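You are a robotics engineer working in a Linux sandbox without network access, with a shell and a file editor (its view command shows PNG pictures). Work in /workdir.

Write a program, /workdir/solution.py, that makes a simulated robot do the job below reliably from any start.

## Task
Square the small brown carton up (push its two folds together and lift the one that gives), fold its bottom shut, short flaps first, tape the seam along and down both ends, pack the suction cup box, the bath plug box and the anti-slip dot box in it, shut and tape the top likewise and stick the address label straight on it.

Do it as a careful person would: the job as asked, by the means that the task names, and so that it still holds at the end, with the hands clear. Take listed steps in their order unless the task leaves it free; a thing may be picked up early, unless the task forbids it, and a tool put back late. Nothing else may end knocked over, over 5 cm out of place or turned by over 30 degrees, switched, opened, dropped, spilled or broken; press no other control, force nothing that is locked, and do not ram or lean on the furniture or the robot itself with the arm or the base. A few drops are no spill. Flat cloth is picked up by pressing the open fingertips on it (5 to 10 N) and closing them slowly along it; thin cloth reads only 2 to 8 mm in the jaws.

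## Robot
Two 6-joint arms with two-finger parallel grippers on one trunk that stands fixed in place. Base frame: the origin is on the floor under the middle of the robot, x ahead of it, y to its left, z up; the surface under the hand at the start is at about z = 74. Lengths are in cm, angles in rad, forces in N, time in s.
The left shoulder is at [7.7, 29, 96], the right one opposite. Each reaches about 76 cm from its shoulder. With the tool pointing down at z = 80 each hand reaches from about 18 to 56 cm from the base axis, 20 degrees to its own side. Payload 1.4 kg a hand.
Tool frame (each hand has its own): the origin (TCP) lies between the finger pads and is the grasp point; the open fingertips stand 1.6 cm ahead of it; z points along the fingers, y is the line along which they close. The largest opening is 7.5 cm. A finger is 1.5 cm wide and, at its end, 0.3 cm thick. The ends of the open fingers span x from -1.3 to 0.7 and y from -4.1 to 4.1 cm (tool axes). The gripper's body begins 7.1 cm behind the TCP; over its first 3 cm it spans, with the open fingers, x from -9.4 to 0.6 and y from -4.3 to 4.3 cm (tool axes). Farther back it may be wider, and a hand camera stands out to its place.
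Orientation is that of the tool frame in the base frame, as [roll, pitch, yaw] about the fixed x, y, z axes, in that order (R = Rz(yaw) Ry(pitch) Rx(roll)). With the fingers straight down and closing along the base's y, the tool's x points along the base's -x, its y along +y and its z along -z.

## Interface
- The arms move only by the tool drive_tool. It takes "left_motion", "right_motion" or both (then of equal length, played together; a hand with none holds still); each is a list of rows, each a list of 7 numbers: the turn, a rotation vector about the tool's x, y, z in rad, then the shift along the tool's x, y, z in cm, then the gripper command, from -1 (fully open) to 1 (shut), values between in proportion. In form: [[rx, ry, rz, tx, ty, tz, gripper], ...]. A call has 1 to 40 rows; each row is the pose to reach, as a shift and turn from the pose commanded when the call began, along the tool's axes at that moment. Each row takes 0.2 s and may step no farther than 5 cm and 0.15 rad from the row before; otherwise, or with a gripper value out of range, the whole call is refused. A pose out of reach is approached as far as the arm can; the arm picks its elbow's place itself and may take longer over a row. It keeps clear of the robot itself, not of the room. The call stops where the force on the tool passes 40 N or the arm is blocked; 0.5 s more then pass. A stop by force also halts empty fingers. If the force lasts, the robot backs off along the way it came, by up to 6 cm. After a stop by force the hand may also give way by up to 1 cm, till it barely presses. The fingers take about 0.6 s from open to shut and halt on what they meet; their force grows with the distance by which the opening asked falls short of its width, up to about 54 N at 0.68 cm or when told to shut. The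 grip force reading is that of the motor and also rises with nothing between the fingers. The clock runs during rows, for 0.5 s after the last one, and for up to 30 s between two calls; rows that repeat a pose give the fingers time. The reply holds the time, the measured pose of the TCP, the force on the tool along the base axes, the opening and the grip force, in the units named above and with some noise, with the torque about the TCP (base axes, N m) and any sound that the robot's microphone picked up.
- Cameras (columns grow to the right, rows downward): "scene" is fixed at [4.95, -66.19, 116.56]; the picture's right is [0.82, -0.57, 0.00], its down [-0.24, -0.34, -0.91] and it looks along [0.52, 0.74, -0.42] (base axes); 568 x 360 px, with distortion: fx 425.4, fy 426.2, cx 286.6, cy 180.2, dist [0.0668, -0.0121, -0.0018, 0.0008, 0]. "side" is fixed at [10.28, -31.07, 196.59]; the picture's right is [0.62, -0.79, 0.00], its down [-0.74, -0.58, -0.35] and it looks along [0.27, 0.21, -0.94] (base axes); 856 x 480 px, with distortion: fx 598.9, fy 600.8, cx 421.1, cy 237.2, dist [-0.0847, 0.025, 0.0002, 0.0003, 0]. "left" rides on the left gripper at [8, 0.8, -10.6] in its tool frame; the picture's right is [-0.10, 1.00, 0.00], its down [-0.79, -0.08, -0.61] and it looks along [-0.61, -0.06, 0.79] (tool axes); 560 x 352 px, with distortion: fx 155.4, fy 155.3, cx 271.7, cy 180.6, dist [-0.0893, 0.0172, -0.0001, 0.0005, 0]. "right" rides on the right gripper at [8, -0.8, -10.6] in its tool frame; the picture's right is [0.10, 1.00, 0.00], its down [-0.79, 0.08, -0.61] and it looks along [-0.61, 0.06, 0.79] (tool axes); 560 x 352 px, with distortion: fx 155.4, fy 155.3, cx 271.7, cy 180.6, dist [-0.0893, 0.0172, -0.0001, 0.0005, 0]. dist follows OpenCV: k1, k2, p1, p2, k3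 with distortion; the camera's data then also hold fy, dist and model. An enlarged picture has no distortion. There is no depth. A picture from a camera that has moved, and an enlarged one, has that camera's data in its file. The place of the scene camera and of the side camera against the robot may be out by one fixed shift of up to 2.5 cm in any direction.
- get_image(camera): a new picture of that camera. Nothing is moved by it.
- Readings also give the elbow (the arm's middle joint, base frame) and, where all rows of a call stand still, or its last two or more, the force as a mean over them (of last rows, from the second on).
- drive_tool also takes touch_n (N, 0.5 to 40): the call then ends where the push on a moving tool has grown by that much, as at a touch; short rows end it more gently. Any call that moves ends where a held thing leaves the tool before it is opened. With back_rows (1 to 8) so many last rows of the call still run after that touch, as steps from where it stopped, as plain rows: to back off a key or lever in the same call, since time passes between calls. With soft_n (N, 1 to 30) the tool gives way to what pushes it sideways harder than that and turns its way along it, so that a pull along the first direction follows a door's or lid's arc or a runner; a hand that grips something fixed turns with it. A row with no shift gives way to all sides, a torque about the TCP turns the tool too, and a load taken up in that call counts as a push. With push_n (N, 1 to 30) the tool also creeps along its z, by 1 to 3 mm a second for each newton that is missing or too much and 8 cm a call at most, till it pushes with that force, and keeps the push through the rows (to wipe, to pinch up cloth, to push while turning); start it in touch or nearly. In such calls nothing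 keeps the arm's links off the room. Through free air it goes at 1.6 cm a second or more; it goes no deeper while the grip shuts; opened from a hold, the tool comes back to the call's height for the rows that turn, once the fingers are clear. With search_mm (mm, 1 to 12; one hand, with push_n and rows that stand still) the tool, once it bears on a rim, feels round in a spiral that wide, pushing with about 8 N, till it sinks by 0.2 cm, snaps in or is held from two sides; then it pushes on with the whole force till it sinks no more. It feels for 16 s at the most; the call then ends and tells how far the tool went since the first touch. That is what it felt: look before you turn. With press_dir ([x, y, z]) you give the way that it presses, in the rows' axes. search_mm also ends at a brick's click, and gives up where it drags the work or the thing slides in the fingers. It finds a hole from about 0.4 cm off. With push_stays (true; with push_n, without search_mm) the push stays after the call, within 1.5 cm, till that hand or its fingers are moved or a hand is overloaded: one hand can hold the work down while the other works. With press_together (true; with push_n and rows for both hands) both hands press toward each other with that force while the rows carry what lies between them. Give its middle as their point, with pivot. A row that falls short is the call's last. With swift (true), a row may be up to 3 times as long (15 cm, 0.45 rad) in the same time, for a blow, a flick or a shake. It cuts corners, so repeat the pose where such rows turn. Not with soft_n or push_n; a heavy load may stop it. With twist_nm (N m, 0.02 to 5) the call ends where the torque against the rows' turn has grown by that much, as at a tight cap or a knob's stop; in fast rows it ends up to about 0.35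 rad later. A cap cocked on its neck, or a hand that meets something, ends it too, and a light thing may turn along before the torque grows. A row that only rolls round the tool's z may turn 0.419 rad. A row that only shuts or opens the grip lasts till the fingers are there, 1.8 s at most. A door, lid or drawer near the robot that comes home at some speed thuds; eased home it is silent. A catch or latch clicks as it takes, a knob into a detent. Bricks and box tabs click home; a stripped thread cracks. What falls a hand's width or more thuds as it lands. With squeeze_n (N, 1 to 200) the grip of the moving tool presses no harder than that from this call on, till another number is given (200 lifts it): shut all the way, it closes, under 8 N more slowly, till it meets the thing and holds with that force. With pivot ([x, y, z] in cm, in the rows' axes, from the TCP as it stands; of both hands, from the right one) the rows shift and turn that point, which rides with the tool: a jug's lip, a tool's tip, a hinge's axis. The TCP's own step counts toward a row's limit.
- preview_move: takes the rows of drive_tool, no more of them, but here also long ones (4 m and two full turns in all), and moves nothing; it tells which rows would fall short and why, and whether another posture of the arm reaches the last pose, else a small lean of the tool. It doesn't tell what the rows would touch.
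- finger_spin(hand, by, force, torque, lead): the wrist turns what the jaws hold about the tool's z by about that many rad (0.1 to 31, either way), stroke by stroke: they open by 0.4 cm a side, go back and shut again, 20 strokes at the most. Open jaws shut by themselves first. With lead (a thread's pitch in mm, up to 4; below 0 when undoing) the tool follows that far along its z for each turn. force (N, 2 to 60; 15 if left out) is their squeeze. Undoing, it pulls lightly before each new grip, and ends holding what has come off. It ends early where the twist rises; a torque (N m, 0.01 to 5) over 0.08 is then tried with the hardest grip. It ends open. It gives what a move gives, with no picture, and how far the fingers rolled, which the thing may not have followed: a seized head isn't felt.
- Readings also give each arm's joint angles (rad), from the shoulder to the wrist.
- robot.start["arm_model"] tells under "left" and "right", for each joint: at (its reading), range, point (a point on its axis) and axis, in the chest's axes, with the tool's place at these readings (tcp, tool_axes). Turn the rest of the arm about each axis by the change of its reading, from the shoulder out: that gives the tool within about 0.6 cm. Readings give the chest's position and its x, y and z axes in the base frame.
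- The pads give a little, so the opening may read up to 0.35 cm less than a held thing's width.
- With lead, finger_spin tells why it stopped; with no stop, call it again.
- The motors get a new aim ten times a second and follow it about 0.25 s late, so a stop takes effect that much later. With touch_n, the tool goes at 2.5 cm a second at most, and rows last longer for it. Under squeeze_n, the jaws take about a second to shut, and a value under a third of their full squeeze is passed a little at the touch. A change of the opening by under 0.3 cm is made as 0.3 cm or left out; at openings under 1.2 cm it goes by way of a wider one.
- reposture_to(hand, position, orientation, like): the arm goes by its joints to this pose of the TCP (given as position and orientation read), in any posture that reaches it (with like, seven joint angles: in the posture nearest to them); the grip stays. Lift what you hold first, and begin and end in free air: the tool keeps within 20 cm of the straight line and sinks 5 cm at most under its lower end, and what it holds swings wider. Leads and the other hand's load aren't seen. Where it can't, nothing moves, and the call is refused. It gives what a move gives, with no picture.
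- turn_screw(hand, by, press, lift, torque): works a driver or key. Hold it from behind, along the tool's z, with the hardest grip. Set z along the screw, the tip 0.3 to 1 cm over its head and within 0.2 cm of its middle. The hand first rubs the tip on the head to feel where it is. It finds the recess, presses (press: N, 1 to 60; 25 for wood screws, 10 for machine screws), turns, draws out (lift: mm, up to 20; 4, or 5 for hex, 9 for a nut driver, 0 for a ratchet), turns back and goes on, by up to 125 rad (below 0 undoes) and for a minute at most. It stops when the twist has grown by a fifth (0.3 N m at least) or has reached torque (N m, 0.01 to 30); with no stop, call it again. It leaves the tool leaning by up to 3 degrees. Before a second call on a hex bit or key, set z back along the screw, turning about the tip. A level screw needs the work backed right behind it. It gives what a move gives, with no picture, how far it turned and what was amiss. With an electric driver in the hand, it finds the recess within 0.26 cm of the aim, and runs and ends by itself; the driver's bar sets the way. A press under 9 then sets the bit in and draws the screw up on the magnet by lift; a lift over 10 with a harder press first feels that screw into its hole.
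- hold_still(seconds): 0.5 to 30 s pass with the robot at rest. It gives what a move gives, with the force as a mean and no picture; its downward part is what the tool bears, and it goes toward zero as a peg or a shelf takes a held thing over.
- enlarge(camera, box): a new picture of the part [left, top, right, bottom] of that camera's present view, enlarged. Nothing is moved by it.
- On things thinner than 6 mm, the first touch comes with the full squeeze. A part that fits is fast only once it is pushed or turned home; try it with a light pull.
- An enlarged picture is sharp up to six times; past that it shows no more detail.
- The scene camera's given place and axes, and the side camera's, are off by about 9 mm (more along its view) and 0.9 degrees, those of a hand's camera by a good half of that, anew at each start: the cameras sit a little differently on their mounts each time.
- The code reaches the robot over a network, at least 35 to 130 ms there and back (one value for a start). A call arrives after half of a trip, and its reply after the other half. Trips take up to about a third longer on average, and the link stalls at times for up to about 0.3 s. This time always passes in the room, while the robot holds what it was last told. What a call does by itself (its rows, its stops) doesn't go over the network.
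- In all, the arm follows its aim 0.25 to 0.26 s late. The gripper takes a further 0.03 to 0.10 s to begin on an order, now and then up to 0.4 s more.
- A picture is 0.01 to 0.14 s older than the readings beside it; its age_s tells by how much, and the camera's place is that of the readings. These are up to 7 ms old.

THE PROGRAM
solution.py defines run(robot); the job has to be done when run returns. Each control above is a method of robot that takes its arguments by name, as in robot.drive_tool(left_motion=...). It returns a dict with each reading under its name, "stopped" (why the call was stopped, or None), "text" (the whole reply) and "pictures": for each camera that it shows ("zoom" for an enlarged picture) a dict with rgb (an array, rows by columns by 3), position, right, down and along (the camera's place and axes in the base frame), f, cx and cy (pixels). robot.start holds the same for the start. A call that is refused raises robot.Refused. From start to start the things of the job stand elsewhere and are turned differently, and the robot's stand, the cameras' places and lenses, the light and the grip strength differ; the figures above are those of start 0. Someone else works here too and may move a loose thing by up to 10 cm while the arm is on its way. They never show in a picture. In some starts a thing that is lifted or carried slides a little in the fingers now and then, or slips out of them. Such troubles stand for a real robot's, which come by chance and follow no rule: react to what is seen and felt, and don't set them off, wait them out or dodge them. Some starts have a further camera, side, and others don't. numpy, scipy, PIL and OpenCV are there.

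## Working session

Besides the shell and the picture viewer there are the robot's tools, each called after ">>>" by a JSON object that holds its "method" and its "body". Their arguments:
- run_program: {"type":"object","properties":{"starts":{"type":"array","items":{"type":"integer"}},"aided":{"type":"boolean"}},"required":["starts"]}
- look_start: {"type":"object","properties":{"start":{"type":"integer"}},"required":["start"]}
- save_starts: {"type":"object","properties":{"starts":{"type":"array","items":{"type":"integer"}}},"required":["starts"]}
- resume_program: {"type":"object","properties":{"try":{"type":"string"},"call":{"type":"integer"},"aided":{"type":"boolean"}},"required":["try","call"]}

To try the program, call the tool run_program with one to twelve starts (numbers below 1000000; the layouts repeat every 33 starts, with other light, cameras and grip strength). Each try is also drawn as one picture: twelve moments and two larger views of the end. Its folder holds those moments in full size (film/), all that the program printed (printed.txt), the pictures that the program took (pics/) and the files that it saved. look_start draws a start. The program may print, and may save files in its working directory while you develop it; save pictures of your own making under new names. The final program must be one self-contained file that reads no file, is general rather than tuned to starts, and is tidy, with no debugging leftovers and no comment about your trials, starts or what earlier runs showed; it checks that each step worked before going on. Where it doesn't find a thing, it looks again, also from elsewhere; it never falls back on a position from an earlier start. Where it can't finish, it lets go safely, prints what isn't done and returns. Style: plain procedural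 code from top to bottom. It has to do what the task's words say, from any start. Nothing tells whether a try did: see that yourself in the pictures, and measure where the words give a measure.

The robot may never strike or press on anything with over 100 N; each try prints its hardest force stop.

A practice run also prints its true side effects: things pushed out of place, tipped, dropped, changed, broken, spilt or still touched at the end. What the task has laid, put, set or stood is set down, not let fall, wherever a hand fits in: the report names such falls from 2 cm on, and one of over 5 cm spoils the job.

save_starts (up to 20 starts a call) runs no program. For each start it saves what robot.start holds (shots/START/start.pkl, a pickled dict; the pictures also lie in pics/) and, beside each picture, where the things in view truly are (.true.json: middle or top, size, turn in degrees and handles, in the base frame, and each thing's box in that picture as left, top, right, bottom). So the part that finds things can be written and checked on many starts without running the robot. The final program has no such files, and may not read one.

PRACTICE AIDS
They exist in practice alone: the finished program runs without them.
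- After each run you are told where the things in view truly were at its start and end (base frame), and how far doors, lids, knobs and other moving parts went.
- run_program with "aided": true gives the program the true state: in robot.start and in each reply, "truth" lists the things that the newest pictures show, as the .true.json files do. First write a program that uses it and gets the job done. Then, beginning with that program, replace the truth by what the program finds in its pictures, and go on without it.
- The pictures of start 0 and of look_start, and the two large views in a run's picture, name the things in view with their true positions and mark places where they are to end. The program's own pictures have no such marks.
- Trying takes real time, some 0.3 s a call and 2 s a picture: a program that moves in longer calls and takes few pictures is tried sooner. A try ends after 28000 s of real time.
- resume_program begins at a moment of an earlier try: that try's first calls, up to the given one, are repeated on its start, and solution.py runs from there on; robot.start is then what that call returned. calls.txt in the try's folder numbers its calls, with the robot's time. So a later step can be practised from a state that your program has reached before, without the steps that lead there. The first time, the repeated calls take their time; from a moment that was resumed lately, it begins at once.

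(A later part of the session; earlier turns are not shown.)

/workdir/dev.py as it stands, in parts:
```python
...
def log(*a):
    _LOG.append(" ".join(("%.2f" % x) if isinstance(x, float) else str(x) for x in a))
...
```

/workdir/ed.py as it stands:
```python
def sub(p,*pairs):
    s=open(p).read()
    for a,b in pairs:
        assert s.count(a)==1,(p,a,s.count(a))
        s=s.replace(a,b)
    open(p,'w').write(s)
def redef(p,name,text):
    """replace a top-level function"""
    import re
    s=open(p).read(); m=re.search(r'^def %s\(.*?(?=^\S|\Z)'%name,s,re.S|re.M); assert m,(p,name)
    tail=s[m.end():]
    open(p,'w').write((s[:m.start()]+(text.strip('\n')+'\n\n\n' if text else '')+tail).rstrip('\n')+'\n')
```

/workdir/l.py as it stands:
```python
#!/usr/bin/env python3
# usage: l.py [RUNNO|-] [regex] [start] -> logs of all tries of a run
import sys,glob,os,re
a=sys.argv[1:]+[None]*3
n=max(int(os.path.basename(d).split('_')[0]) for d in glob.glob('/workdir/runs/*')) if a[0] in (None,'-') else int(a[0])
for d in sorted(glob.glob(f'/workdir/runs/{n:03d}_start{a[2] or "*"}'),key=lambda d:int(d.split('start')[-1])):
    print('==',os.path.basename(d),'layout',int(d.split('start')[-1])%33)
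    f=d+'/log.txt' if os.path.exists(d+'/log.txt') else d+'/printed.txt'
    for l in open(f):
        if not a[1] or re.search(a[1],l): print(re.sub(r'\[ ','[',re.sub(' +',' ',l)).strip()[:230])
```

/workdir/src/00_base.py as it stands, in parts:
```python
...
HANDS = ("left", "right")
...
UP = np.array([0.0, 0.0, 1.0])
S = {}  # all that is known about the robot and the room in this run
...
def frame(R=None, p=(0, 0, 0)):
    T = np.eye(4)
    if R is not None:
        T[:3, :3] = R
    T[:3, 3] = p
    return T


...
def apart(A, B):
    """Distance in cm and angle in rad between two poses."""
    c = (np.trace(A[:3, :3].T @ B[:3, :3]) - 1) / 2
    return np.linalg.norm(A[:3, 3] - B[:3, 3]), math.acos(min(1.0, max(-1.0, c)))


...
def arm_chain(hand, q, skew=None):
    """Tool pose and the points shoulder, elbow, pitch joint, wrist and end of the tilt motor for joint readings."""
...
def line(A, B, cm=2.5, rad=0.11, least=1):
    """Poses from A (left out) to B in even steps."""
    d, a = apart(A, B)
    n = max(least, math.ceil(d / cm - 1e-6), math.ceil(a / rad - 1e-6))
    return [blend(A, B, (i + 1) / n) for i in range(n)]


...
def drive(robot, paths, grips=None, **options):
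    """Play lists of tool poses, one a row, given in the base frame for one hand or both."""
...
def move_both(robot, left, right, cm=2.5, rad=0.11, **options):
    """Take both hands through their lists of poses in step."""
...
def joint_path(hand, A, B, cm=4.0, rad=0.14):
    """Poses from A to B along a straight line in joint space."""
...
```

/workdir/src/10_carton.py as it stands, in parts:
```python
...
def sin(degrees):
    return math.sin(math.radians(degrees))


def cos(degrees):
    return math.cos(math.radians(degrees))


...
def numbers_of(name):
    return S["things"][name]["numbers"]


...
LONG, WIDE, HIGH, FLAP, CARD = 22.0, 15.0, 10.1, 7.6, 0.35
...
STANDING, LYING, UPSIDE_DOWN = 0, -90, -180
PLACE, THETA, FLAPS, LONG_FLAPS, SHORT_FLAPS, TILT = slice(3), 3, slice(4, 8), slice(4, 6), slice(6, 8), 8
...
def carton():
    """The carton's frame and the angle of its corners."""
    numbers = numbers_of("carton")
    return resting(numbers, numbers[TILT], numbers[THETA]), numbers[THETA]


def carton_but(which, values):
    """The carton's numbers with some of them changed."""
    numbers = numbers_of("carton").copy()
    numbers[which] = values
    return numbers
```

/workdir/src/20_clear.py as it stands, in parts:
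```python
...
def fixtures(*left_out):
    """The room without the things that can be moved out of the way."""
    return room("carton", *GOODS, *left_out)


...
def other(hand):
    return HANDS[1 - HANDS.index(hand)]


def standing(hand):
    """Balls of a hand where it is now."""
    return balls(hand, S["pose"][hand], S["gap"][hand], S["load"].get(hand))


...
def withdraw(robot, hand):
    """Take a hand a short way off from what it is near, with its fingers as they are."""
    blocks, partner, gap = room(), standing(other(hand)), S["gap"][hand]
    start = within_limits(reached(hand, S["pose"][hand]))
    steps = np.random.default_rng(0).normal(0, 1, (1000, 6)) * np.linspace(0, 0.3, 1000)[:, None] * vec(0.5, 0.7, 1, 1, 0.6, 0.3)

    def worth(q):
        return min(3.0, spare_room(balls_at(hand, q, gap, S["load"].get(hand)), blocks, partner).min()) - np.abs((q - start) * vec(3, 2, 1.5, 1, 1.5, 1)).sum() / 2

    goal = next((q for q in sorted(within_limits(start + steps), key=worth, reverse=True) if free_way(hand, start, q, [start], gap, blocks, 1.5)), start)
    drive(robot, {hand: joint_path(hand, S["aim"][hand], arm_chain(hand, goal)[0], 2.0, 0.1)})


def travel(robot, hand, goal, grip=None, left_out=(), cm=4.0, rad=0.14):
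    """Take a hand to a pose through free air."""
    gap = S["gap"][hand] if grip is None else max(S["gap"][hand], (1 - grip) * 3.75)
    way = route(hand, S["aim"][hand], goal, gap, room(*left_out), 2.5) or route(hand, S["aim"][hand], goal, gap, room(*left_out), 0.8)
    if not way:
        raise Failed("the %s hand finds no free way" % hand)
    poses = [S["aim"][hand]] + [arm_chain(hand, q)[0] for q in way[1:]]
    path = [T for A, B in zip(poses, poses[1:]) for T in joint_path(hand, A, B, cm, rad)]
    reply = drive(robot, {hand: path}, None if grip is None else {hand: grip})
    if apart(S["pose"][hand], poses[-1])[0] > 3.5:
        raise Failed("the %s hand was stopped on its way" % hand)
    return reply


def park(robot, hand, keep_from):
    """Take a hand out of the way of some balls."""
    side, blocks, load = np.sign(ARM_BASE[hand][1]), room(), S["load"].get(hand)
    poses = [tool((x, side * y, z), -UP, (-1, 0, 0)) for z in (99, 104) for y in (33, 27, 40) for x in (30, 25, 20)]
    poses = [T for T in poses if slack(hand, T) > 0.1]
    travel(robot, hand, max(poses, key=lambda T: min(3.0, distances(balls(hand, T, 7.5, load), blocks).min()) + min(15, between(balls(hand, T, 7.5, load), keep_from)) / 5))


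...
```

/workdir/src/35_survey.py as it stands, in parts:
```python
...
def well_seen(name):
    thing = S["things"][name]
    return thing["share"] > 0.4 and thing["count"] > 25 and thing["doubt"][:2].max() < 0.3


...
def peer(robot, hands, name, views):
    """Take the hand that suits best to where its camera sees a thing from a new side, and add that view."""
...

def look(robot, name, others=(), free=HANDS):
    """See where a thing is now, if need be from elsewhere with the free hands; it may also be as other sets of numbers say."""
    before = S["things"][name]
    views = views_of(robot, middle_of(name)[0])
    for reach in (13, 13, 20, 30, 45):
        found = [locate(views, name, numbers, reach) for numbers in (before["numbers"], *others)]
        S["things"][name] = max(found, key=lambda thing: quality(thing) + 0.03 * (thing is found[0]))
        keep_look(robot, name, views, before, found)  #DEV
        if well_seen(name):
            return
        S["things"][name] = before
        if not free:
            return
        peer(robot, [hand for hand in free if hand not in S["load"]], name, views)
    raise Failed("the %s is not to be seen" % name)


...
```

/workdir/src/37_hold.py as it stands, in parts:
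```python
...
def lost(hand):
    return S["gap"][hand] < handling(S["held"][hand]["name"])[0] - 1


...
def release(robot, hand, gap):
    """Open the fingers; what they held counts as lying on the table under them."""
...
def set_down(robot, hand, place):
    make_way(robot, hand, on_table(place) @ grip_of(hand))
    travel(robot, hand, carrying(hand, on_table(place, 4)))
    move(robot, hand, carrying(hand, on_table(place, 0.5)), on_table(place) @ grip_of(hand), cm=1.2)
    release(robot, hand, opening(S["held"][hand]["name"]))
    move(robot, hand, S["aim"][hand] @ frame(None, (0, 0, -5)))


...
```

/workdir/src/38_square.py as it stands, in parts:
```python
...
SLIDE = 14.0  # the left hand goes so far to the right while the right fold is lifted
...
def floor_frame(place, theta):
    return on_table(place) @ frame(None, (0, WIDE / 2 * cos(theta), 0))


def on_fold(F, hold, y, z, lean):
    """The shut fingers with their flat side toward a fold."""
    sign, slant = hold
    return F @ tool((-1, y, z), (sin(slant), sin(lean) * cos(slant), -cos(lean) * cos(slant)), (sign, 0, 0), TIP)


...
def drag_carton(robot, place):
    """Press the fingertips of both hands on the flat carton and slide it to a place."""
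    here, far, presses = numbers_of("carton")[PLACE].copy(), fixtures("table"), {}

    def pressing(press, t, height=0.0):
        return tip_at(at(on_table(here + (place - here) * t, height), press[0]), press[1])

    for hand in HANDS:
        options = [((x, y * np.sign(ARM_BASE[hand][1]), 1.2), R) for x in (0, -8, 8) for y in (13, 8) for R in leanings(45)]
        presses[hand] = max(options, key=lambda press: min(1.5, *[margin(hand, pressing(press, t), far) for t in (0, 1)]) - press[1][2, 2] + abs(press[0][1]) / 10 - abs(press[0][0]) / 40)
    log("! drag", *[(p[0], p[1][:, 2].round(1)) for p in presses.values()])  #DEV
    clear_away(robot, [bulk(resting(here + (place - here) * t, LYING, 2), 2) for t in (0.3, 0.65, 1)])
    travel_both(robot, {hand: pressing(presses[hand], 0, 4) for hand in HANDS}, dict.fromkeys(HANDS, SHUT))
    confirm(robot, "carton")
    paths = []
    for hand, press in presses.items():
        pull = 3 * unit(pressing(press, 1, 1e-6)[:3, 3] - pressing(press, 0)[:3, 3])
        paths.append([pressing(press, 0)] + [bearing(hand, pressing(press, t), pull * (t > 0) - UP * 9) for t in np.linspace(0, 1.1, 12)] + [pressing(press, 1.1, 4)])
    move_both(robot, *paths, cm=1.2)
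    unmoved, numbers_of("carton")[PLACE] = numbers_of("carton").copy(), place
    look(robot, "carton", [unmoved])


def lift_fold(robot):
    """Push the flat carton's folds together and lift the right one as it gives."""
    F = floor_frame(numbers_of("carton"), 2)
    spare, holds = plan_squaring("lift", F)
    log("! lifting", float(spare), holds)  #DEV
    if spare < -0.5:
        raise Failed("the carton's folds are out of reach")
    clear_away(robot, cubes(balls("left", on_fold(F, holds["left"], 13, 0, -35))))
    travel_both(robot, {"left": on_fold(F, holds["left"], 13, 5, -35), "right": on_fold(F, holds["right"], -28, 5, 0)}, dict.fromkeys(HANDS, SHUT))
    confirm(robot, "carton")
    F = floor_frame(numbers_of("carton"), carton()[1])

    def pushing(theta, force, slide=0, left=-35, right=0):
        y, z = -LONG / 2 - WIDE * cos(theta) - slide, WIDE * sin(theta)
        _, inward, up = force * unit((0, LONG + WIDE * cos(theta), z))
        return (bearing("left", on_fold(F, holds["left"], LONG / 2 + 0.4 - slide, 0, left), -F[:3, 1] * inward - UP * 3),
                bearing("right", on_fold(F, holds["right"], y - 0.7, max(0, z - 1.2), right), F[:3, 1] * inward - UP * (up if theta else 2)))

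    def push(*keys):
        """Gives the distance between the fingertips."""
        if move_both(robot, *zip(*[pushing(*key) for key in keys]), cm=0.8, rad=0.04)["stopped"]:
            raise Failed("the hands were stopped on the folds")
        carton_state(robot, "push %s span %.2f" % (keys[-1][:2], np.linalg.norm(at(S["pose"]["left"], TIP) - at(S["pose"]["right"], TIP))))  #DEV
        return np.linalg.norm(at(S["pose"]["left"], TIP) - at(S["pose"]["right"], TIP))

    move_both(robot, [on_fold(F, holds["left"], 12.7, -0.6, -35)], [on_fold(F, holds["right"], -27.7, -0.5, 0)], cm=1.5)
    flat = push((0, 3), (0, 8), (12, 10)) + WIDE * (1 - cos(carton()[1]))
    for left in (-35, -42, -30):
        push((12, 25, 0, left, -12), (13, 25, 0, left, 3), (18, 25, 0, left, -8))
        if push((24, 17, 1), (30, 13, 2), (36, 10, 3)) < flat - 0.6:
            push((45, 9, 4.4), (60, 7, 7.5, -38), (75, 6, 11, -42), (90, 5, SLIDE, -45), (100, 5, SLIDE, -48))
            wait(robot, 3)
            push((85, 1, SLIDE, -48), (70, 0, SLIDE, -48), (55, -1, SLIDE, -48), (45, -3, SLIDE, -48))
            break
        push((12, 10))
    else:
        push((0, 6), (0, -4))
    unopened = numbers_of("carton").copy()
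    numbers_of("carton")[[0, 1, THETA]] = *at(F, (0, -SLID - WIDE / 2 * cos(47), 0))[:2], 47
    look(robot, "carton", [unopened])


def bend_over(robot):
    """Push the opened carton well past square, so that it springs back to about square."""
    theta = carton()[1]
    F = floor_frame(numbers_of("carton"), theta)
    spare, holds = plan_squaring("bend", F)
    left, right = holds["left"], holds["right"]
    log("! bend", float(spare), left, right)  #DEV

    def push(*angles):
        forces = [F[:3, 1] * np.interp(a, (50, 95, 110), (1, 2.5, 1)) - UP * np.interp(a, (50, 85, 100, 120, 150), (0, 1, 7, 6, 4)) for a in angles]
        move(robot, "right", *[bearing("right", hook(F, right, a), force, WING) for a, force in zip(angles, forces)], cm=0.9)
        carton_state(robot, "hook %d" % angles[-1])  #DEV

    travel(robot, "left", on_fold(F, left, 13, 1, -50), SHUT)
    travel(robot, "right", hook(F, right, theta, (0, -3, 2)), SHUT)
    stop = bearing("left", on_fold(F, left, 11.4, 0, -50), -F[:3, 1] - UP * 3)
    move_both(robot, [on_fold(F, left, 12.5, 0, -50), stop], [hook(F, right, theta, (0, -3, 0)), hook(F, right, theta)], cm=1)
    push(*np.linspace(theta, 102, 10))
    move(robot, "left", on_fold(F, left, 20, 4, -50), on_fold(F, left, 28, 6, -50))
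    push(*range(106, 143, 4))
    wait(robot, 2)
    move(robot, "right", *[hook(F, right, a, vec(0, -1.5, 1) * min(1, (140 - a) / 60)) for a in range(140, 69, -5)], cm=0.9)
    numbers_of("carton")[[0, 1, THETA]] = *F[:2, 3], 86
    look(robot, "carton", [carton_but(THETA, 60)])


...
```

>>> {"method": "run_program", "body": {"starts": [99,105,103], "aided": true}}

```text
start 99: the program ran to its end; ended at 232 s after 101 calls; force stops 1, the hardest at 40 N; side effects: none; picture: runs/062_start99/film.png
truly, at the start (base frame, cm): suction cup box middle [30.2, 14.2, 75.8], turned -61.0 degrees; small brown carton inside top [39.8, -7.0, 81.8], turned -87.0 degrees; bath plug box middle [47.3, 17.1, 75.5], turned 116.0 degrees; anti-slip dot box middle [32.8, 26.1, 75.3], turned 164.0 degrees; address label middle [60.8, 14.3, 81.5], turned -78.0 degrees; small brown carton front bottom flap middle [35.4, -7.3, 74.2], turned to 0.0 degrees (shut 90.0, open 0.0); small brown carton left bottom flap middle [35.6, -3.7, 74.8], turned to 0.0 degrees (shut 90.0, open 0.0); small brown carton back bottom flap middle [36.1, -22.2, 75.1], turned to 0.0 degrees (shut 90.0, open 0.0); small brown carton left wall middle [44.1, -3.3, 74.8], turned to 2.0 degrees (shut 90.0, open 0.0); small brown carton right bottom flap middle [36.6, -25.7, 74.4], turned to -0.0 degrees (shut 90.0, open 0.0); small brown carton back wall middle [44.9, -21.8, 75.1], turned to 178.0 degrees (shut 90.0, open 0.0); small brown carton right wall middle [45.1, -25.3, 74.4], turned to 2.0 degrees (shut 90.0, open 0.0); small brown carton left top flap middle [52.6, -2.9, 74.8], turned to 0.0 degrees (shut 90.0, open 0.0); small brown carton front top flap middle [53.1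, -6.4, 74.2], turned to 0.0 degrees (shut 90.0, open 0.0); small brown carton back top flap middle [53.8, -21.4, 75.1], turned to 0.0 degrees (shut 90.0, open 0.0); small brown carton right top flap middle [53.6, -24.9, 74.4], turned to -0.0 degrees (shut 90.0, open 0.0)
truly, at the end (base frame, cm): small brown carton middle [42.7, -10.6, 74.2], turned -117.0 degrees; suction cup box middle [30.2, 14.2, 75.8], turned -61.0 degrees; small brown carton inside top [38.7, -8.6, 81.8], turned -117.0 degrees; bath plug box middle [46.7, 28.5, 75.5], turned -180.0 degrees; anti-slip dot box middle [32.8, 26.1, 75.3], turned 164.0 degrees; address label middle [60.8, 14.3, 81.5], turned -78.0 degrees; small brown carton back top flap middle [44.2, -27.0, 80.3], turned to 0.1 degrees (shut 90.0, open 0.0); small brown carton left wall middle [44.6, -7.0, 77.4], turned to 22.4 degrees (shut 90.0, open 0.0); small brown carton left top flap middle [52.2, -10.8, 77.4], turned to -0.0 degrees (shut 90.0, open 0.0); small brown carton right top flap middle [42.0, -30.5, 77.0], turned to 0.0 degrees (shut 90.0, open 0.0); small brown carton back wall middle [36.3, -22.9, 80.3], turned to 157.6 degrees (shut 90.0, open 0.0); small brown carton front top flap middle [50.6, -14.7, 74.2], turned to 1.0 degrees (shut 90.0, open 0.0); small brown carton right wall middle [34.4, -26.6, 77.1], turned to 22.4 degrees (shut 90.0, open 0.0); small brown carton left bottom flap middle [37.1, -3.1, 77.4], turned to 0.5 degrees (shut 90.0, open 0.0); small brown carton front bottom flap middle [34.8, -6.6, 74.2], turned to 0.5 degrees (shut 90.0, open 0.0); small brown carton back bottom flap middle [28.5, -18.9, 80.3], turned to 0.1 degrees (shut 90.0, open 0.0)
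truly, parts that move: small brown carton front bottom flap turns from 90 (shut) to 0 (open) degrees: 0 at the start, 0 to 1.1 on the way, 0.5 at the end; small brown carton left bottom flap turns from 90 (shut) to 0 (open) degrees: 0 at the start, 0 to 1.1 on the way, 0.5 at the end; small brown carton back bottom flap turns from 90 (shut) to 0 (open) degrees: 0 at the start, 0 to 0.1 on the way, 0.1 at the end; small brown carton left wall turns from 90 (shut) to 0 (open) degrees: 2 at the start, 2 to 60.6 on the way, 22.4 at the end; small brown carton right bottom flap turns from 90 (shut) to 0 (open) degrees: -0 at the start, -0 to -0 on the way, 0 at the end; small brown carton back wall turns from 90 (shut) to 0 (open) degrees: 178 at the start, 119.4 to 178 on the way, 157.6 at the end; small brown carton right wall turns from 90 (shut) to 0 (open) degrees: 2 at the start, 2 to 60.6 on the way, 22.4 at the end; small brown carton left top flap turns from 90 (shut) to 0 (open) degrees: 0 at the start, 0 to 0 on the way, -0 at the end
Could not square the carton up: the hands were stopped on the folds.
Could not square the carton up: the carton is not to be seen.
Could not square the carton up: the carton was moved.
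Could not square the carton up: the right hand finds no free way.

start 105: the program ran to its end; ended at 231 s after 104 calls; force stops 1, the hardest at 41 N; side effects: none; picture: runs/062_start105/film.png
truly, at the start (base frame, cm): suction cup box middle [27.3, 21.3, 75.8], turned -141.0 degrees; small brown carton inside top [40.8, -1.4, 81.8], turned -83.0 degrees; bath plug box middle [32.0, 32.1, 75.5], turned 3.0 degrees; anti-slip dot box middle [45.2, 37.6, 75.3], turned 112.0 degrees; address label middle [55.5, 21.9, 81.5], turned -83.0 degrees; small brown carton left bottom flap middle [36.4, 1.6, 74.8], turned to 0.0 degrees (shut 90.0, open 0.0); small brown carton front bottom flap middle [36.4, -1.9, 74.2], turned to 0.0 degrees (shut 90.0, open 0.0); small brown carton back bottom flap middle [38.1, -16.8, 75.1], turned to 0.0 degrees (shut 90.0, open 0.0); small brown carton left wall middle [44.8, 2.6, 74.8], turned to 2.0 degrees (shut 90.0, open 0.0); small brown carton right bottom flap middle [38.9, -20.2, 74.4], turned to -0.0 degrees (shut 90.0, open 0.0); small brown carton back wall middle [46.9, -15.8, 75.1], turned to 178.0 degrees (shut 90.0, open 0.0); small brown carton left top flap middle [53.3, 3.6, 74.8], turned to 0.0 degrees (shut 90.0, open 0.0); small brown carton right wall middle [47.3, -19.3, 74.4], turned to 2.0 degrees (shut 90.0, open 0.0); small brown carton front top flap middle [54.0, 0.1, 74.2], turned to 0.0 degrees (shut 90.0, open 0.0); small brown carton back top flap middle [55.7, -14.8, 75.1], turned to 0.0 degrees (shut 90.0, open 0.0); label feeder middle [58.8, 22.3, 77.7], turned -83.0 degrees
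truly, at the end (base frame, cm): suction cup box middle [27.3, 21.3, 75.8], turned -141.0 degrees; small brown carton inside top [41.4, -0.9, 81.8], turned -85.0 degrees; bath plug box middle [32.0, 32.1, 75.5], turned 3.0 degrees; anti-slip dot box middle [45.2, 37.6, 75.3], turned 112.0 degrees; address label middle [55.5, 21.9, 81.5], turned -83.0 degrees; small brown carton left wall middle [45.5, 3.0, 74.8], turned to 2.0 degrees (shut 90.0, open 0.0); blue tape gun middle [49.4, -42.8, 76.9], turned 17.0 degrees; small brown carton front top flap middle [54.7, 0.3, 74.2], turned to 0.0 degrees (shut 90.0, open 0.0); small brown carton left top flap middle [54.0, 3.8, 74.8], turned to 0.0 degrees (shut 90.0, open 0.0); small brown carton back wall middle [47.3, -15.4, 75.1], turned to 178.0 degrees (shut 90.0, open 0.0); small brown carton front bottom flap middle [37.0, -1.3, 74.2], turned to 0.0 degrees (shut 90.0, open 0.0); small brown carton left bottom flap middle [37.1, 2.2, 74.8], turned to 0.0 degrees (shut 90.0, open 0.0); small brown carton back top flap middle [56.1, -14.6, 75.1], turned to 0.0 degrees (shut 90.0, open 0.0); small brown carton right wall middle [47.6, -18.9, 74.4], turned to 2.0 degrees (shut 90.0, open 0.0); small brown carton back bottom flap middle [38.4, -16.2, 75.1], turned to 0.0 degrees (shut 90.0, open 0.0); small brown carton right top flap middle [56.0, -18.1, 74.4], turned to -0.0 degrees (shut 90.0, open 0.0)
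truly, parts that move: small brown carton left bottom flap turns from 90 (shut) to 0 (open) degrees: 0 at the start, 0 to 0 on the way, 0 at the end; small brown carton front bottom flap turns from 90 (shut) to 0 (open) degrees: 0 at the start, 0 to 0 on the way, 0 at the end; small brown carton back bottom flap turns from 90 (shut) to 0 (open) degrees: 0 at the start, 0 to 0 on the way, 0 at the end; small brown carton left wall turns from 90 (shut) to 0 (open) degrees: 2 at the start, 2 to 2 on the way, 2 at the end; small brown carton right bottom flap turns from 90 (shut) to 0 (open) degrees: -0 at the start, -0 to -0 on the way, -0 at the end; small brown carton back wall turns from 90 (shut) to 0 (open) degrees: 178 at the start, 178 to 178 on the way, 178 at the end; small brown carton left top flap turns from 90 (shut) to 0 (open) degrees: 0 at the start, 0 to 0 on the way, 0 at the end; small brown carton right wall turns from 90 (shut) to 0 (open) degrees: 2 at the start, 2 to 2 on the way, 2 at the end
Could not square the carton up: the carton does not stay square.
Could not square the carton up: the carton does not stay square.
Could not square the carton up: the hands were stopped on the folds.
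Could not square the carton up: the carton does not stay square.

start 103: the program ran to its end; ended at 465 s after 245 calls; force stops 0; side effects: order carton back bottom is still touched; order carton front bottom is still touched; picture: runs/062_start103/film.png
truly, at the start (base frame, cm): suction cup box middle [38.0, 22.9, 75.8], turned 35.0 degrees; small brown carton inside top [42.9, -4.2, 81.8], turned -99.0 degrees; bath plug box middle [54.8, 29.9, 75.5], turned -126.0 degrees; anti-slip dot box middle [34.6, 39.7, 75.3], turned 34.0 degrees; address label middle [67.3, 22.6, 81.5], turned -103.0 degrees; small brown carton back bottom flap middle [36.2, -18.3, 75.1], turned to 0.0 degrees (shut 90.0, open 0.0); small brown carton front bottom flap middle [38.5, -3.5, 74.2], turned to 0.0 degrees (shut 90.0, open 0.0); small brown carton left bottom flap middle [39.4, -0.1, 74.8], turned to 0.0 degrees (shut 90.0, open 0.0); small brown carton right bottom flap middle [36.0, -21.8, 74.4], turned to -0.0 degrees (shut 90.0, open 0.0); small brown carton back wall middle [45.0, -19.7, 75.1], turned to 178.0 degrees (shut 90.0, open 0.0); small brown carton left wall middle [47.8, -1.4, 74.8], turned to 2.0 degrees (shut 90.0, open 0.0); small brown carton right wall middle [44.4, -23.2, 74.4], turned to 2.0 degrees (shut 90.0, open 0.0); small brown carton back top flap middle [53.7, -21.0, 75.1], turned to 0.0 degrees (shut 90.0, open 0.0); small brown carton front top flap middle [56.1, -6.2, 74.2], turned to 0.0 degrees (shut 90.0, open 0.0); small brown carton left top flap middle [56.2, -2.7, 74.8], turned to 0.0 degrees (shut 90.0, open 0.0); small brown carton right top flap middle [52.8, -24.4, 74.4], turned to -0.0 degrees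 (shut 90.0, open 0.0)
truly, at the end (base frame, cm): small brown carton middle [41.4, -17.8, 86.6], turned -46.0 degrees; suction cup box middle [38.0, 22.9, 75.8], turned 35.0 degrees; small brown carton inside top [46.9, -12.4, 91.1], turned -46.0 degrees; bath plug box middle [54.8, 29.9, 75.5], turned -126.0 degrees; anti-slip dot box middle [34.6, 39.7, 75.3], turned 34.0 degrees; address label middle [67.3, 22.6, 81.5], turned -103.0 degrees; small brown carton left bottom flap middle [41.8, -7.4, 90.6], turned to 101.5 degrees (shut 90.0, open 0.0); blue tape gun middle [53.2, -41.6, 76.9], turned 42.0 degrees; small brown carton front bottom flap middle [43.9, -15.3, 93.2], turned to 67.3 degrees (shut 90.0, open 0.0); small brown carton left wall middle [39.3, -4.6, 86.6], turned to 87.4 degrees (shut 90.0, open 0.0); small brown carton back bottom flap middle [50.3, -10.0, 93.2], turned to 66.4 degrees (shut 90.0, open 0.0); small brown carton back wall middle [52.9, -7.5, 86.6], turned to 92.6 degrees (shut 90.0, open 0.0); small brown carton right bottom flap middle [52.4, -17.9, 90.6], turned to 100.8 degrees (shut 90.0, open 0.0); small brown carton left top flap middle [39.3, -4.6, 78.2], turned to -0.0 degrees (shut 90.0, open 0.0); small brown carton front top flap middle [41.4, -17.7, 77.8], turned to 1.3 degrees (shut 90.0, open 0.0); small brown carton back top flap middle [52.8, -7.6, 77.8], turned to 1.2 degrees (shut 90.0, open 0.0)
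truly, parts that move: small brown carton back bottom flap turns from 90 (shut) to 0 (open) degrees: 0 at the start, -7.4 to 90.8 on the way, 66.4 at the end; small brown carton front bottom flap turns from 90 (shut) to 0 (open) degrees: 0 at the start, -4.3 to 90.7 on the way, 67.3 at the end; small brown carton left bottom flap turns from 90 (shut) to 0 (open) degrees: 0 at the start, 0 to 170.3 on the way, 101.5 at the end; small brown carton right bottom flap turns from 90 (shut) to 0 (open) degrees: -0 at the start, -0 to 169 on the way, 100.8 at the end; small brown carton back wall turns from 90 (shut) to 0 (open) degrees: 178 at the start, 45 to 178 on the way, 92.6 at the end; small brown carton left wall turns from 90 (shut) to 0 (open) degrees: 2 at the start, 2 to 135 on the way, 87.4 at the end; small brown carton right wall turns from 90 (shut) to 0 (open) degrees: 2 at the start, 2 to 135 on the way, 87.4 at the end; small brown carton back top flap turns from 90 (shut) to 0 (open) degrees: 0 at the start, 0 to 9.5 on the way, 1.2 at the end
Could not tape the bottom: the right hand was stopped on its way.
Could not tape the bottom: the right hand was stopped on its way.
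Could not tape the bottom: the right hand was stopped on its way.
Could not tape the bottom: the right hand was stopped on its way.
```

```bash
cd /workdir && ./l.py - '^(?!#23|! places)' | cut -c1-200
```

```text
== 062_start99 layout 0
! ==== 0 find the things t0 ck s0 call 0
! ==== 1 square the carton up t48 ck s1 call 23
! squaring place [44. -14. 3.] [44. -11. 3.] 1.19
! drag ((0, np.float64(13.0), 1.2), array([0., 0., -1.])) ((0, np.float64(-13.0), 1.2), array([0., 0., -1.]))
#37 see carton [44.4 -11.2] [3. 2. 0. 0. -0. 1. -90.] err [-0.1 0.2] [0 0 0 0 0 1] s96 n289 d0.08 [89, 89]
! squaring place [44. -11. 3.] [44. -11. 3.] 1.14
! lifting 1.50 {'left': (-1, 0), 'right': (-1, 0)}
! shift bath plug box left spare 2.0 bonus -0.2 [47. 17. 116.] [47. 29. 180.]
#45 t115 gripped L p[47.6 17.3 76.9] e[0.1 -0.1 0.1] a0.3 F[-1 0 0] g5.4
push (12, 10) span 36.81 wall 2 | 0 0 0 -0 | [44.7 -11.9 75.4] yaw 3 tip 90
push (18, 25) span 35.88 wall 14 | 0 0 0 -0 | [44.8 -11.5 76.2] yaw 4 tip 90
push (36, 10) span 35.74 wall 30 | 0 0 0 -0 | [44.6 -11.9 78.1] yaw 3 tip 90
#64 drive_tool stopped in row 13 (left hand): the force on the tool passed its limit at 40 N (the readings are from after the stop); the commanded pose is now the measured one
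!! FAILED square the carton up the hands were stopped on the folds
#70 see carton [47.1 -9.6] [-7. 6. -0. 2. -1. 3. -90.] err [0.7 5.8] [-4 -55 0 2 -1 3] s17 n315 d0.23
#72 see carton [46.5 -10.1] [-2. 4. 1. 0. -1. 2. -90.] err [6.2 6.4] [22 -46 1 -1 -2 2] s11 n399 d0.25
#74 see carton [42.4 -19.7] [-23. 11. 0. 0. -2. 1. -90.] err [2.1 -3.2] [0 -39 0 -1 -3 0] s13 n467 d0.19
#76 see carton [41.9 -19.4] [-23. 14. 0. 0. -3. 1. -90.] err [1.6 -3. ] [0 -36 0 -1 -4 1] s16 n588 d0.16
#78 see carton [39.3 -18.2] [-23. 0. 1. 2. -1. 1. -90.] err [-1. -1.7] [0 -50 1 1 -2 1] s30 n803 d0.13
!! FAILED square the carton up the carton is not to be seen
#86 see carton [39.3 -18.1] [-24. 3. 0. 1. -0. 1. -90.] err [-0.8 -1.2] [0 -42 0 0 -1 1] s40 n336 d0.10
! squaring place [39. -18. -24.] [39. -18. -14.] 1.20
! drag ((0, np.float64(13.0), 1.2), array([-0.1, -0.2, -1. ])) ((0, np.float64(-13.0), 1.2), array([0., 0., -1.]))
#92 see carton [39.4 -16.7] [-28. 16. -2. 1. -7. -0. -90.] err [0. 0.4] [0 -1 -2 0 -7 0] s85 n270 d0.08
!! FAILED square the carton up the carton was moved
#98 see carton [39.5 -16.4] [-27. 22. -1. 1. -3. 2. -90.] err [0. 0.4] [0 0 -2 0 -4 0] s89 n272 d0.08
! squaring place [40. -16. -27.] [40. -16. -17.] 1.20
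! drag ((0, np.float64(13.0), 1.2), array([-0.1, -0.2, -1. ])) ((0, np.float64(-13.0), 1.2), array([0., 0., -1.]))
!! FAILED square the carton up the right hand finds no free way
LEFT ['square the carton up']
real time 416 s, calls 101, sim 232 s
== 062_start103 layout 4
! ==== 0 find the things t0 ck s0 call 0
! ==== 1 square the carton up t42 ck s1 call 23
! squaring place [46. -12. -9.] [46. -12. -9.] 1.20
! lifting 1.50 {'left': (-1, 0), 'right': (-1, 0)}
push (12, 10) span 36.59 wall 2 | 0 0 0 -0 | [46.3 -11.6 75.4] yaw -9 tip 90
push (18, 25) span 35.44 wall 17 | 0 0 0 -0 | [46.3 -11.4 76.5] yaw -9 tip 90
push (36, 10) span 35.36 wall 30 | 0 0 0 -0 | [46.1 -12.5 78.2] yaw -9 tip 90
push (100, 5) span 24.84 wall 95 | 0 0 0 -0 | [46.9 -16.2 82. ] yaw -14 tip 90
push (45, -3) span 37.22 wall 45 | 0 0 0 -0 | [45.5 -22.9 79.7] yaw -11 tip 90
#42 see carton [45.7 -23. ] [-11. 45. -2. -0. -0. 1. -90.] err [0.2 -0.1] [0 0 -2 0 0 1] s81 n257 d0.09 [74, 28]
! bend 1.50 (-1, 5) (-1, 15)
hook 102 wall 88 | ? 0 0 -0 | [46.7 -16.9 82. ] yaw -10 tip 90
hook 142 wall 135 | 0 0 0 -0 | [48.4 -9.6 79.7] yaw -10 tip 90
#54 see carton [47.7 -15. ] [-9. 88. -2. -0. 1. -0. -90.] err [0.2 0. ] [0 0 -2 0 1 0] s89 n390 d0.07 [84, 45]
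! ==== 2 fold the short bottom flaps t139 ck s2 call 54
! pinch 5.3 left [0, 3.5, -30, 1] 15 [42. -8. 46.]
#61 t163 pinched L p[38. -10.6 92.1] e[0.2 -0.7 1.1] a2.4 F[1 -1 -1] g0.3
#62 t170 set L p[45.4 -0.2 97.5] e[0.2 0.1 -0.3] a0.2 F[2 -3 1] g0.3
wall 84 | 1 0 0 -0 | [41.6 -7.4 86.7] yaw 46 tip 0
#68 see carton [41.8 -7.3] [45. 85. 1. 1. 2. 0. 0.] err [0.2 0. ] [0 1 0 1 2 0] s81 n265 d0.08 [75, 24]
#73 see carton [41.8 -7.4] [46. 85. 1. 0. -0. 1. -0.] err [0.3 -0. ] [0 1 0 0 0 1] s87 n305 d0.08 [81, 24]
! short 1.01 (-3.5, -1, 12, 0, 0) (-3.5, -1, 12, 30, 10)
pinched wall 83 | -1 -2 170 169 | [41.6 -7.1 86.6] yaw 48 tip 0
#95 see carton [41.8 -7. ] [47. 87. -2. -0. 108. 109. 0.] err [0.2 0. ] [0 0 -1 1 -1 0] s84 n335 d0.07 [79, 79, 76, 76]
! ==== 3 fold the long bottom flaps t213 ck s3 call 95
! long 1.17 (1, 50, -50) (-1, 50, 0)
push 4.3999999999999995 8 wall 87 | 47 51 107 107 | LOW 6 -2 -0 ? [41.4 -7.5 86.6] yaw 45 tip 0
push 0 2 wall 87 | 91 91 107 107 | LOW 10 -5 -0 ? [41.7 -7.2 86.6] yaw 45 tip 0
#112 see carton [41.9 -7.3] [44. 88. 52. 51. 106. 108. 0.] err [0.2 -0. ] [0 1 0 -1 -1 2] s85 n276 d0.07 [79, 71, 64]
! ==== 4 tape the bottom t255 ck s4 call 112
! shift gun right spare 1.8 bonus -0.2 [63. -40. 359.] [57 -39 40]
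#120 t276 gripped R p[54.1 -42.6 76.4] e[0. -0.1 0. ] a0.3 F[-2 -1 0] g2.2
#137 t299 gripped R p[52.2 -46.4 76.3] e[-0.2 -0.1 -0.1] a0.4 F[-1 0 1] g2.2
! straddle (8, 30, 1) 1.20
#147 see carton [41.8 -7.3] [44. 88. 94. 94. 101. 106. 0.] err [0.2 -0.1] [0 0 3 4 -4 1] s81 n246 d0.07 [74, 73, 72]
!! FAILED tape the bottom the right hand was stopped on its way
#157 see carton [43.3 -8.6] [45. 87. 93. 93. 101. 106. 0.] err [0.2 0. ] [0 -1 27 27 -1 4] s87 n254 d0.07
#168 t345 gripped R p[52. -46.1 76. ] e[-0.3 -0.1 -0.4] a0.6 F[0 0 0] g2.2
! straddle (8, 30, 1) 1.20
#173 see carton [43.3 -8.7] [45. 87. 92. 92. 100. 106. 0.] err [0.1 -0. ] [1 -1 39 39 -2 4] s93 n248 d0.07
#178 see carton [43.3 -8.6] [44. 87. 93. 93. 100. 106. 0.] err [0.1 -0. ] [0 0 2 2 -2 4] s95 n235 d0.07 [87, 83, 80]
!! FAILED tape the bottom the right hand was stopped on its way
#188 see carton [44.7 -9.9] [45. 86. 93. 91. 100. 106. 0.] err [0.2 -0. ] [1 -1 26 25 -2 5] s85 n253 d0.07
#198 t389 gripped R p[52. -46.2 76.5] e[-0.2 -0.1 0. ] a0.5 F[-1 0 0] g2.2
! straddle (8, 30, 1) 1.20
#203 see carton [44.7 -10. ] [45. 86. 93. 87. 99. 106. 0.] err [0.1 -0.1] [1 -1 40 33 -3 5] s87 n266 d0.07
#208 see carton [44.6 -9.9] [45. 87. 94. 92. 99. 106. 0.] err [0.2 -0. ] [0 -1 4 2 -3 5] s94 n236 d0.08 [86, 83, 81]
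!! FAILED tape the bottom the right hand was stopped on its way
#218 see carton [46. -11.4] [45. 86. 93. 92. 98. 106. 0.] err [0.2 -0. ] [1 -1 25 24 -4 5] s85 n255 d0.07
#228 t433 gripped R p[51.7 -45.9 76.4] e[-0.2 -0. -0.2] a0.6 F[-3 2 0] g2.2
! straddle (8, 30, 1) 1.20
!! FAILED tape the bottom the right hand was stopped on its way
LEFT ['tape the bottom']
real time 975 s, calls 245, sim 465 s
== 062_start105 layout 6
! ==== 0 find the things t0 ck s0 call 0
! ==== 1 square the carton up t45 ck s1 call 23
! squaring place [46. -8. 7.] [46. -8. 7.] 1.20
! lifting 1.50 {'left': (-1, 0), 'right': (-1, 0)}
push (12, 10) span 28.86 wall 2 | 0 0 0 -0 | [45.5 -3.8 74.6] yaw 6 tip 90
push (18, 25) span 15.06 wall 2 | 0 0 0 -0 | [45.5 -3.8 74.6] yaw 6 tip 90
push (36, 10) span 27.39 wall 2 | 0 0 0 -0 | [45.5 -3.8 74.6] yaw 6 tip 90
push (100, 5) span 20.27 wall 2 | 0 0 0 -0 | [46.6 -10. 74.6] yaw 8 tip 90
push (45, -3) span 35.84 wall 2 | 0 0 0 ? | [46.6 -10. 74.6] yaw 8 tip 90
#42 see carton [46.5 -9.8] [7. 2. -1. -1. -1. 5. -90.] err [-0.1 0.2] [0 0 -1 -1 -1 0] s92 n345 d0.08 [24, 87]
!! FAILED square the carton up the carton does not stay square
! squaring place [47. -10. 8.] [47. -10. 8.] 0.80
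! lifting 1.50 {'left': (-1, 0), 'right': (-1, 0)}
push (12, 10) span 28.73 wall 2 | 0 0 0 -0 | [45.9 -5.1 74.6] yaw 7 tip 90
push (18, 25) span 15.02 wall 2 | 0 0 0 -0 | [45.8 -3.8 74.6] yaw 4 tip 90
push (36, 10) span 27.16 wall 2 | 0 0 0 -0 | [45.8 -3.8 74.6] yaw 4 tip 90
push (100, 5) span 20.41 wall 2 | 0 0 0 -0 | [46.7 -9.8 74.6] yaw 5 tip 90
push (45, -3) span 35.96 wall 2 | 0 0 0 ? | [46.7 -9.8 74.6] yaw 5 tip 90
#65 see carton [46.6 -9.6] [5. 2. -2. -1. -1. 5. -90.] err [-0.1 0.2] [0 0 -2 -1 -1 5] s91 n349 d0.08 [38, 85]
!! FAILED square the carton up the carton does not stay square
! squaring place [47. -9. 5.] [47. -9. 5.] 0.97
! lifting 1.50 {'left': (-1, 0), 'right': (-1, 0)}
#79 drive_tool stopped in row 8 (left hand): the force on the tool passed its limit at 41 N (the readings are from after the stop); the commanded pose is now the measured one
!! FAILED square the carton up the hands were stopped on the folds
! squaring place [47. -9. 5.] [47. -9. 5.] 0.93
! lifting 1.50 {'left': (-1, 0), 'right': (-1, 0)}
push (12, 10) span 28.57 wall 2 | 0 0 0 -0 | [46.1 -4.3 74.6] yaw 5 tip 90
push (18, 25) span 14.71 wall 2 | 0 0 0 -0 | [46.1 -4.3 74.6] yaw 5 tip 90
push (36, 10) span 26.82 wall 2 | 0 0 0 -0 | [46.1 -4.3 74.6] yaw 5 tip 90
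push (100, 5) span 20.48 wall 2 | 0 0 0 -0 | [46.5 -8.5 74.6] yaw 5 tip 90
push (45, -3) span 36.05 wall 2 | 0 0 0 ? | [46.4 -8.2 74.6] yaw 5 tip 90
#102 see carton [46.3 -7.9] [5. 2. -2. -1. -0. 6. -90.] err [-0.1 0.4] [0 0 -2 -1 0 6] s92 n351 d0.09 [35, 86]
!! FAILED square the carton up the carton does not stay square
LEFT ['square the carton up']
real time 412 s, calls 104, sim 231 s
```

```bash
cd /workdir && export OMP_NUM_THREADS=1 && cat src/40_fold.py | sed -n 50,159p; python - <<'EOF'
from ed import *
P='/workdir/src/38_square.py'
sub(P,('''    F = floor_frame(numbers_of("carton"), 2)
    spare, holds''','''    F = floor_frame(numbers_of("carton"), carton()[1])
    spare, holds'''),
('''    F = floor_frame(numbers_of("carton"), carton()[1])

    def pushing(theta, force, slide=0, left=-35, right=0):
''','''    F = floor_frame(numbers_of("carton"), carton()[1]) @ frame(None, (0, 0.8, 0))

    def pushing(theta, force, slide=0, left=-35, right=0):
        """The left fingers stand on the table as a stop until they slide."""
'''),
("0, left), -F[:3, 1] * inward - UP * 3),","0, left), -F[:3, 1] * inward + (F[:3, 1] * 2.5 - UP * 4) * (not slide) - UP * 0.7),"),
('''    move_both(robot, [on_fold(F, holds["left"], 12.7, -0.6, -35)], [on_fold(F, holds["right"], -27.7, -0.5, 0)], cm=1.5)
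    flat = push((0, 3), (0, 8), (12, 10)) + WIDE * (1 - cos(carton()[1]))
    for left in (-35, -42, -30):
''','''    move_both(robot, [on_fold(F, holds["left"], 11.6, 0.5, -35), pushing(0, 2.5)[0]], [on_fold(F, holds["right"], -28.5, z, 0) for z in (0.5, -0.5)], cm=1.5)
    flat = push((0, 3), (0, 3), (0, 8), (12, 10)) + WIDE * (1 - cos(carton()[1]))
    for left in (-35, -42, -30) if flat > LONG + WIDE - 1.5 else ():
'''),
("if push((24, 17, 1), (30, 13, 2), (36, 10, 3)) < flat - 0.6:","if push((24, 17), (30, 13), (36, 10)) < flat - 0.6:"),
("push((45, 9, 4.4), (60, 7, 7.5, -38), (75, 6, 11, -42), (90, 5, SLIDE, -45), (100, 5, SLIDE, -48))","push((42, 9, 0, -48), (45, 9, 0.1, -48), (60, 7, 7.5, -48), (75, 6, 11, -48), (90, 5, SLIDE, -48), (100, 5, SLIDE, -48))"),
('''        push((0, 6), (0, -4))
''','''        move_both(robot, [on_fold(F, holds["left"], 13, 2, -35)], [on_fold(F, holds["right"], -28.5, 1, 0)], cm=1.0)
'''),
("{hand: pressing(presses[hand], 0, 4) for hand in HANDS}","{hand: pressing(presses[hand], 0, above) for hand in HANDS}"),
("[pressing(press, 1.1, 4)]","[pressing(press, 1.1, above)]"),
('''    here, far, presses = numbers_of("carton")[PLACE].copy(), fixtures("table"), {}
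''','''    here, far, presses, above = numbers_of("carton")[PLACE].copy(), fixtures("table"), {}, 3.5 + WIDE * sin(carton()[1])
'''),
('''    move_both(robot, [on_fold(F, left, 12.5, 0, -50), stop]''','''    move_both(robot, [on_fold(F, left, 11.8, 0.2, -50), stop]'''))
sub('/workdir/src/20_clear.py',('''    if apart(S["pose"][hand], poses[-1])[0] > 3.5:''','''    if apart(S["aim"][hand], poses[-1])[0] > 3.5:'''))
P='/workdir/src/35_survey.py'
sub(P,('thing["share"] > 0.4 and','thing["share"] > (0.55 if name == "carton" else 0.4) and'),
('''        if not free:
            return
        peer(''','''        if not free:
            return
        others = carton_guesses() if name == "carton" and reach > 13 else others
        peer('''),
('''def look(robot, name, others=(), free=HANDS):''','''def carton_guesses():
    """Other ways in which the carton may have come to be."""
    if abs(numbers_of("carton")[TILT] - STANDING) < 1:
        flaps = [(0, 0, short, other_short) for short, other_short in product((10, 100), repeat=2)] + [(*long, 105, 105) for long in ((0, 55), (55, 0), (55, 55), (90, 90))]
        return [carton_but(FLAPS, angles) for angles in flaps] + [carton_but(TILT, LYING)]
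    return [carton_but(THETA, theta) for theta in (2, 25, 50, 75) if not S["lower flaps"]] + [carton_but(TILT, tilt) for tilt in (STANDING, LYING, UPSIDE_DOWN)[:2 + (S["lower flaps"] > 0)]]


def look(robot, name, others=(), free=HANDS):'''),
("for reach in (13, 13, 20, 30, 45):","for reach in (13, 14, 20, 30, 45):"))
P='/workdir/src/80_job.py'
redef(P,'recover','''def free_hand(robot, hand):
    if hand in S["held"] and lost(hand):
        release(robot, hand, 7.5)
    withdraw(robot, hand)
    if hand in S["held"]:
        set_down(robot, hand, S["held"][hand]["numbers"])
    park(robot, hand, standing(other(hand)))


def recover(robot):
    """Get the hands empty and clear after a step went wrong, and see how that left the carton."""
    for action in (lambda: free_hand(robot, "right"), lambda: free_hand(robot, "left"), lambda: look(robot, "carton", carton_guesses())):
        try:
            action()
        except (Failed, robot.Refused) as trouble:
            print("Could not get clear: %s." % trouble)
            log("!! recover", trouble)  #DEV
''')
sub('/workdir/src/20_clear.py',('''    drive(robot, {hand: joint_path(hand, S["aim"][hand], arm_chain(hand, goal)[0], 2.0, 0.1)})''',
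'''    relaxed = S["aim"][hand] if hand in S["held"] else S["pose"][hand]
    drive(robot, {hand: line(S["aim"][hand], relaxed) + joint_path(hand, relaxed, arm_chain(hand, goal)[0], 2.0, 0.1)})'''))
EOF
```

```text
    angles = (0, 45, 90, 130)
    near = [packed(carton_blocks(C, theta, (0, 0, a, a))) for a in angles]
    for along in (-3.5, 3.5):
        found = {}
        for hand, side in who.items():
            options = []
            for sign in (1, -1):
                for splay in (0, 12):
                    def spare(lean, keys):
                        return min(margin(hand, short_flap_pose(C, theta, side, (along, sign, splay, lean, lean), angles[k], 2.5 if k == 0 else 0.8)[0],
                                          far, near[k], 7.5, FINGERS) for k in keys)
                    high = max((min(spare(lean, (0, 1)), 1.5) - abs(lean) / 100, lean) for lean in range(-40, 41, 10))
                    low = max((min(spare(lean, (2, 3)), 1.5) - abs(lean) / 100, lean) for lean in range(-20, 21, 5))
                    options.append((min(high[0], low[0]) - splay / 100, (along, sign, splay, high[1], low[1])))
            found[hand] = max(options)
        worth = min(worth for worth, _ in found.values())
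        if worth > best[0]:
            best = worth, {hand: hold for hand, (_, hold) in found.items()}
    return best


def fold_short_flaps(robot):
    """Fold both short flaps in and squeeze each against its wall, so that they stay down."""
    who = sides_for(*carton(), (LEFT, RIGHT))
    worth, holds = plan_short_flaps(*carton())
    log("! short", float(worth), *holds.values())  #DEV

    def pose(hand, angle, off=0.3):
        return short_flap_pose(*carton(), who[hand], holds[hand], angle, off)

    travel_both(robot, {hand: pose(hand, 0, 2.5)[0] for hand in HANDS}, dict.fromkeys(HANDS, OPEN))
    confirm(robot, "carton")
    push_flaps(robot, pose, (15, 30, 45, 60, 75, 90, 110, 130), 6.0)
    pressed = {hand: bearing(hand, pose(hand, 130)[0], -UP * 3) for hand in HANDS}
    drive(robot, {hand: line(S["aim"][hand], pressed[hand], least=8) for hand in HANDS}, dict.fromkeys(HANDS, gap_command(1.2)))
    wait(robot, 4)
    carton_state(robot, "pinched")  #DEV
    drive(robot, {hand: [pose(hand, 130)[0]] * 3 for hand in HANDS}, dict.fromkeys(HANDS, OPEN))
    move_both(robot, *[[pose(hand, angle)[0] for angle in (110, 90, 70, 50)] for hand in HANDS], cm=1.5)
    numbers_of("carton")[SHORT_FLAPS] = 105
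    look(robot, "carton", [carton_but(SHORT_FLAPS, angles) for angles in ((65, 65), (100, 20), (20, 100))])
    if numbers_of("carton")[SHORT_FLAPS].min() < 78:
        raise Failed("the short flaps do not stay down")


def palm_pose(C, theta, side, hold, inward, height):
    """The open hand leans away from a flap: its upper fingertip folds the flap, its lower one comes to rest on the wall."""
    sign, splay, lean = hold
    hinge, axis, _, normal, _ = flap(side, theta, 0)
    axis, normal = C[:3, :3] @ axis, C[:3, :3] @ normal
    y = sign * (normal * cos(splay) - UP * sin(splay))
    z = -(UP * cos(splay) + normal * sin(splay)) * cos(lean) + axis * sin(lean)
    finger = vec(0, -sign * (palm_gap(splay) + 0.3) / 2, 1.6)
    return tool(at(C, hinge) + normal * (CARD / 2 + 0.2 - inward) + UP * height, z, cross(y, z), finger), finger, normal


def palm_gap(splay):
    return min(7.5, PALM_REACH / cos(splay) - 0.3)


def plan_long_flaps(C, theta):
    """The hold of each hand with the most room to spare, and that room."""
    who, far = sides_for(C, theta, (FAR, NEAR)), fixtures()
    stages = ((-2.5, PALM_HEIGHT, 0), (PALM_REACH, PALM_HEIGHT, 45), (PALM_REACH, 0, 90))
    near = [packed(carton_blocks(C, theta, (a, a, 90, 90))) for _, _, a in stages]
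    found = {}
    for hand, side in who.items():
        options = []
        for hold in [(sign, splay, lean) for sign in (1, -1) for splay in (30, 35, 40, 45, 50) for lean in range(-60, 61, 10)]:
            spare = min(margin(hand, palm_pose(C, theta, side, hold, inward, height)[0], far, blocks, palm_gap(hold[1]), TIPS)
                        for (inward, height, _), blocks in zip(stages, near))
            if spare > -1:
                T, finger, _ = palm_pose(C, theta, side, hold, PALM_REACH, 0)
                spare = min(spare, margin(hand, bearing(hand, T, -UP * 10, finger), far, None, 7.5) - 0.5)
            options.append((min(spare, 1.5) - abs(hold[2]) / 150 + (hold[1] - 50) / 30, hold))
        found[hand] = max(options)
    return min(worth for worth, _ in found.values()), {hand: hold for hand, (_, hold) in found.items()}


def fold_long_flaps(robot):
    """Crease both long flaps shut; they spring half open again."""
    who = sides_for(*carton(), (FAR, NEAR))
    worth, holds = plan_long_flaps(*carton())
    log("! long", float(worth), *holds.values())  #DEV

    def pose(hand, inward, height):
        return palm_pose(*carton(), who[hand], holds[hand], inward, height)

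    def push(inward, height, squeeze, down):
        goals = {hand: pose(hand, inward, height) for hand in HANDS}
        move_both(robot, *[[bearing(hand, T, -normal * squeeze - UP * down, finger)] for hand, (T, finger, normal) in goals.items()], cm=1.0)
        lags = [at(S["pose"][hand], finger) - at(T, finger) for hand, (T, finger, _) in goals.items()]
        height in (4.6, 5.0, 2.5) or carton_state(robot, "push %s %d" % (height, squeeze))  #DEV
        return sum(lag @ normal for lag, (_, _, normal) in zip(lags, goals.values()))

    travel_both(robot, {hand: pose(hand, -2.5, PALM_HEIGHT)[0] for hand in HANDS}, {hand: gap_command(palm_gap(holds[hand][1])) for hand in HANDS})
    confirm(robot, "carton")
    push(-0.3, PALM_HEIGHT + 0.4, 0, 0)
    push(2, PALM_HEIGHT, 6, 0)
    for squeeze in (8, 10, 12, 14):
        if push(PALM_REACH, PALM_HEIGHT - 0.2, squeeze, 2.5) < 1.2:
            break
    push(PALM_REACH, 2.5, 4, 7)
    push(PALM_REACH, 0, 2, 10)
    wait(robot, 3)
    move_both(robot, *[[pose(hand, *step)[0] for step in ((PALM_REACH - 0.5, 0), (3.5, 4), (0, 6))] for hand in HANDS], cm=1.0)
    numbers_of("carton")[LONG_FLAPS] = 50
    look(robot, "carton", [carton_but(LONG_FLAPS, angles) for angles in ((45, 10), (10, 45))])
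    if numbers_of("carton")[LONG_FLAPS].min() < 33:
        raise Failed("the long flaps do not stay half shut")
```

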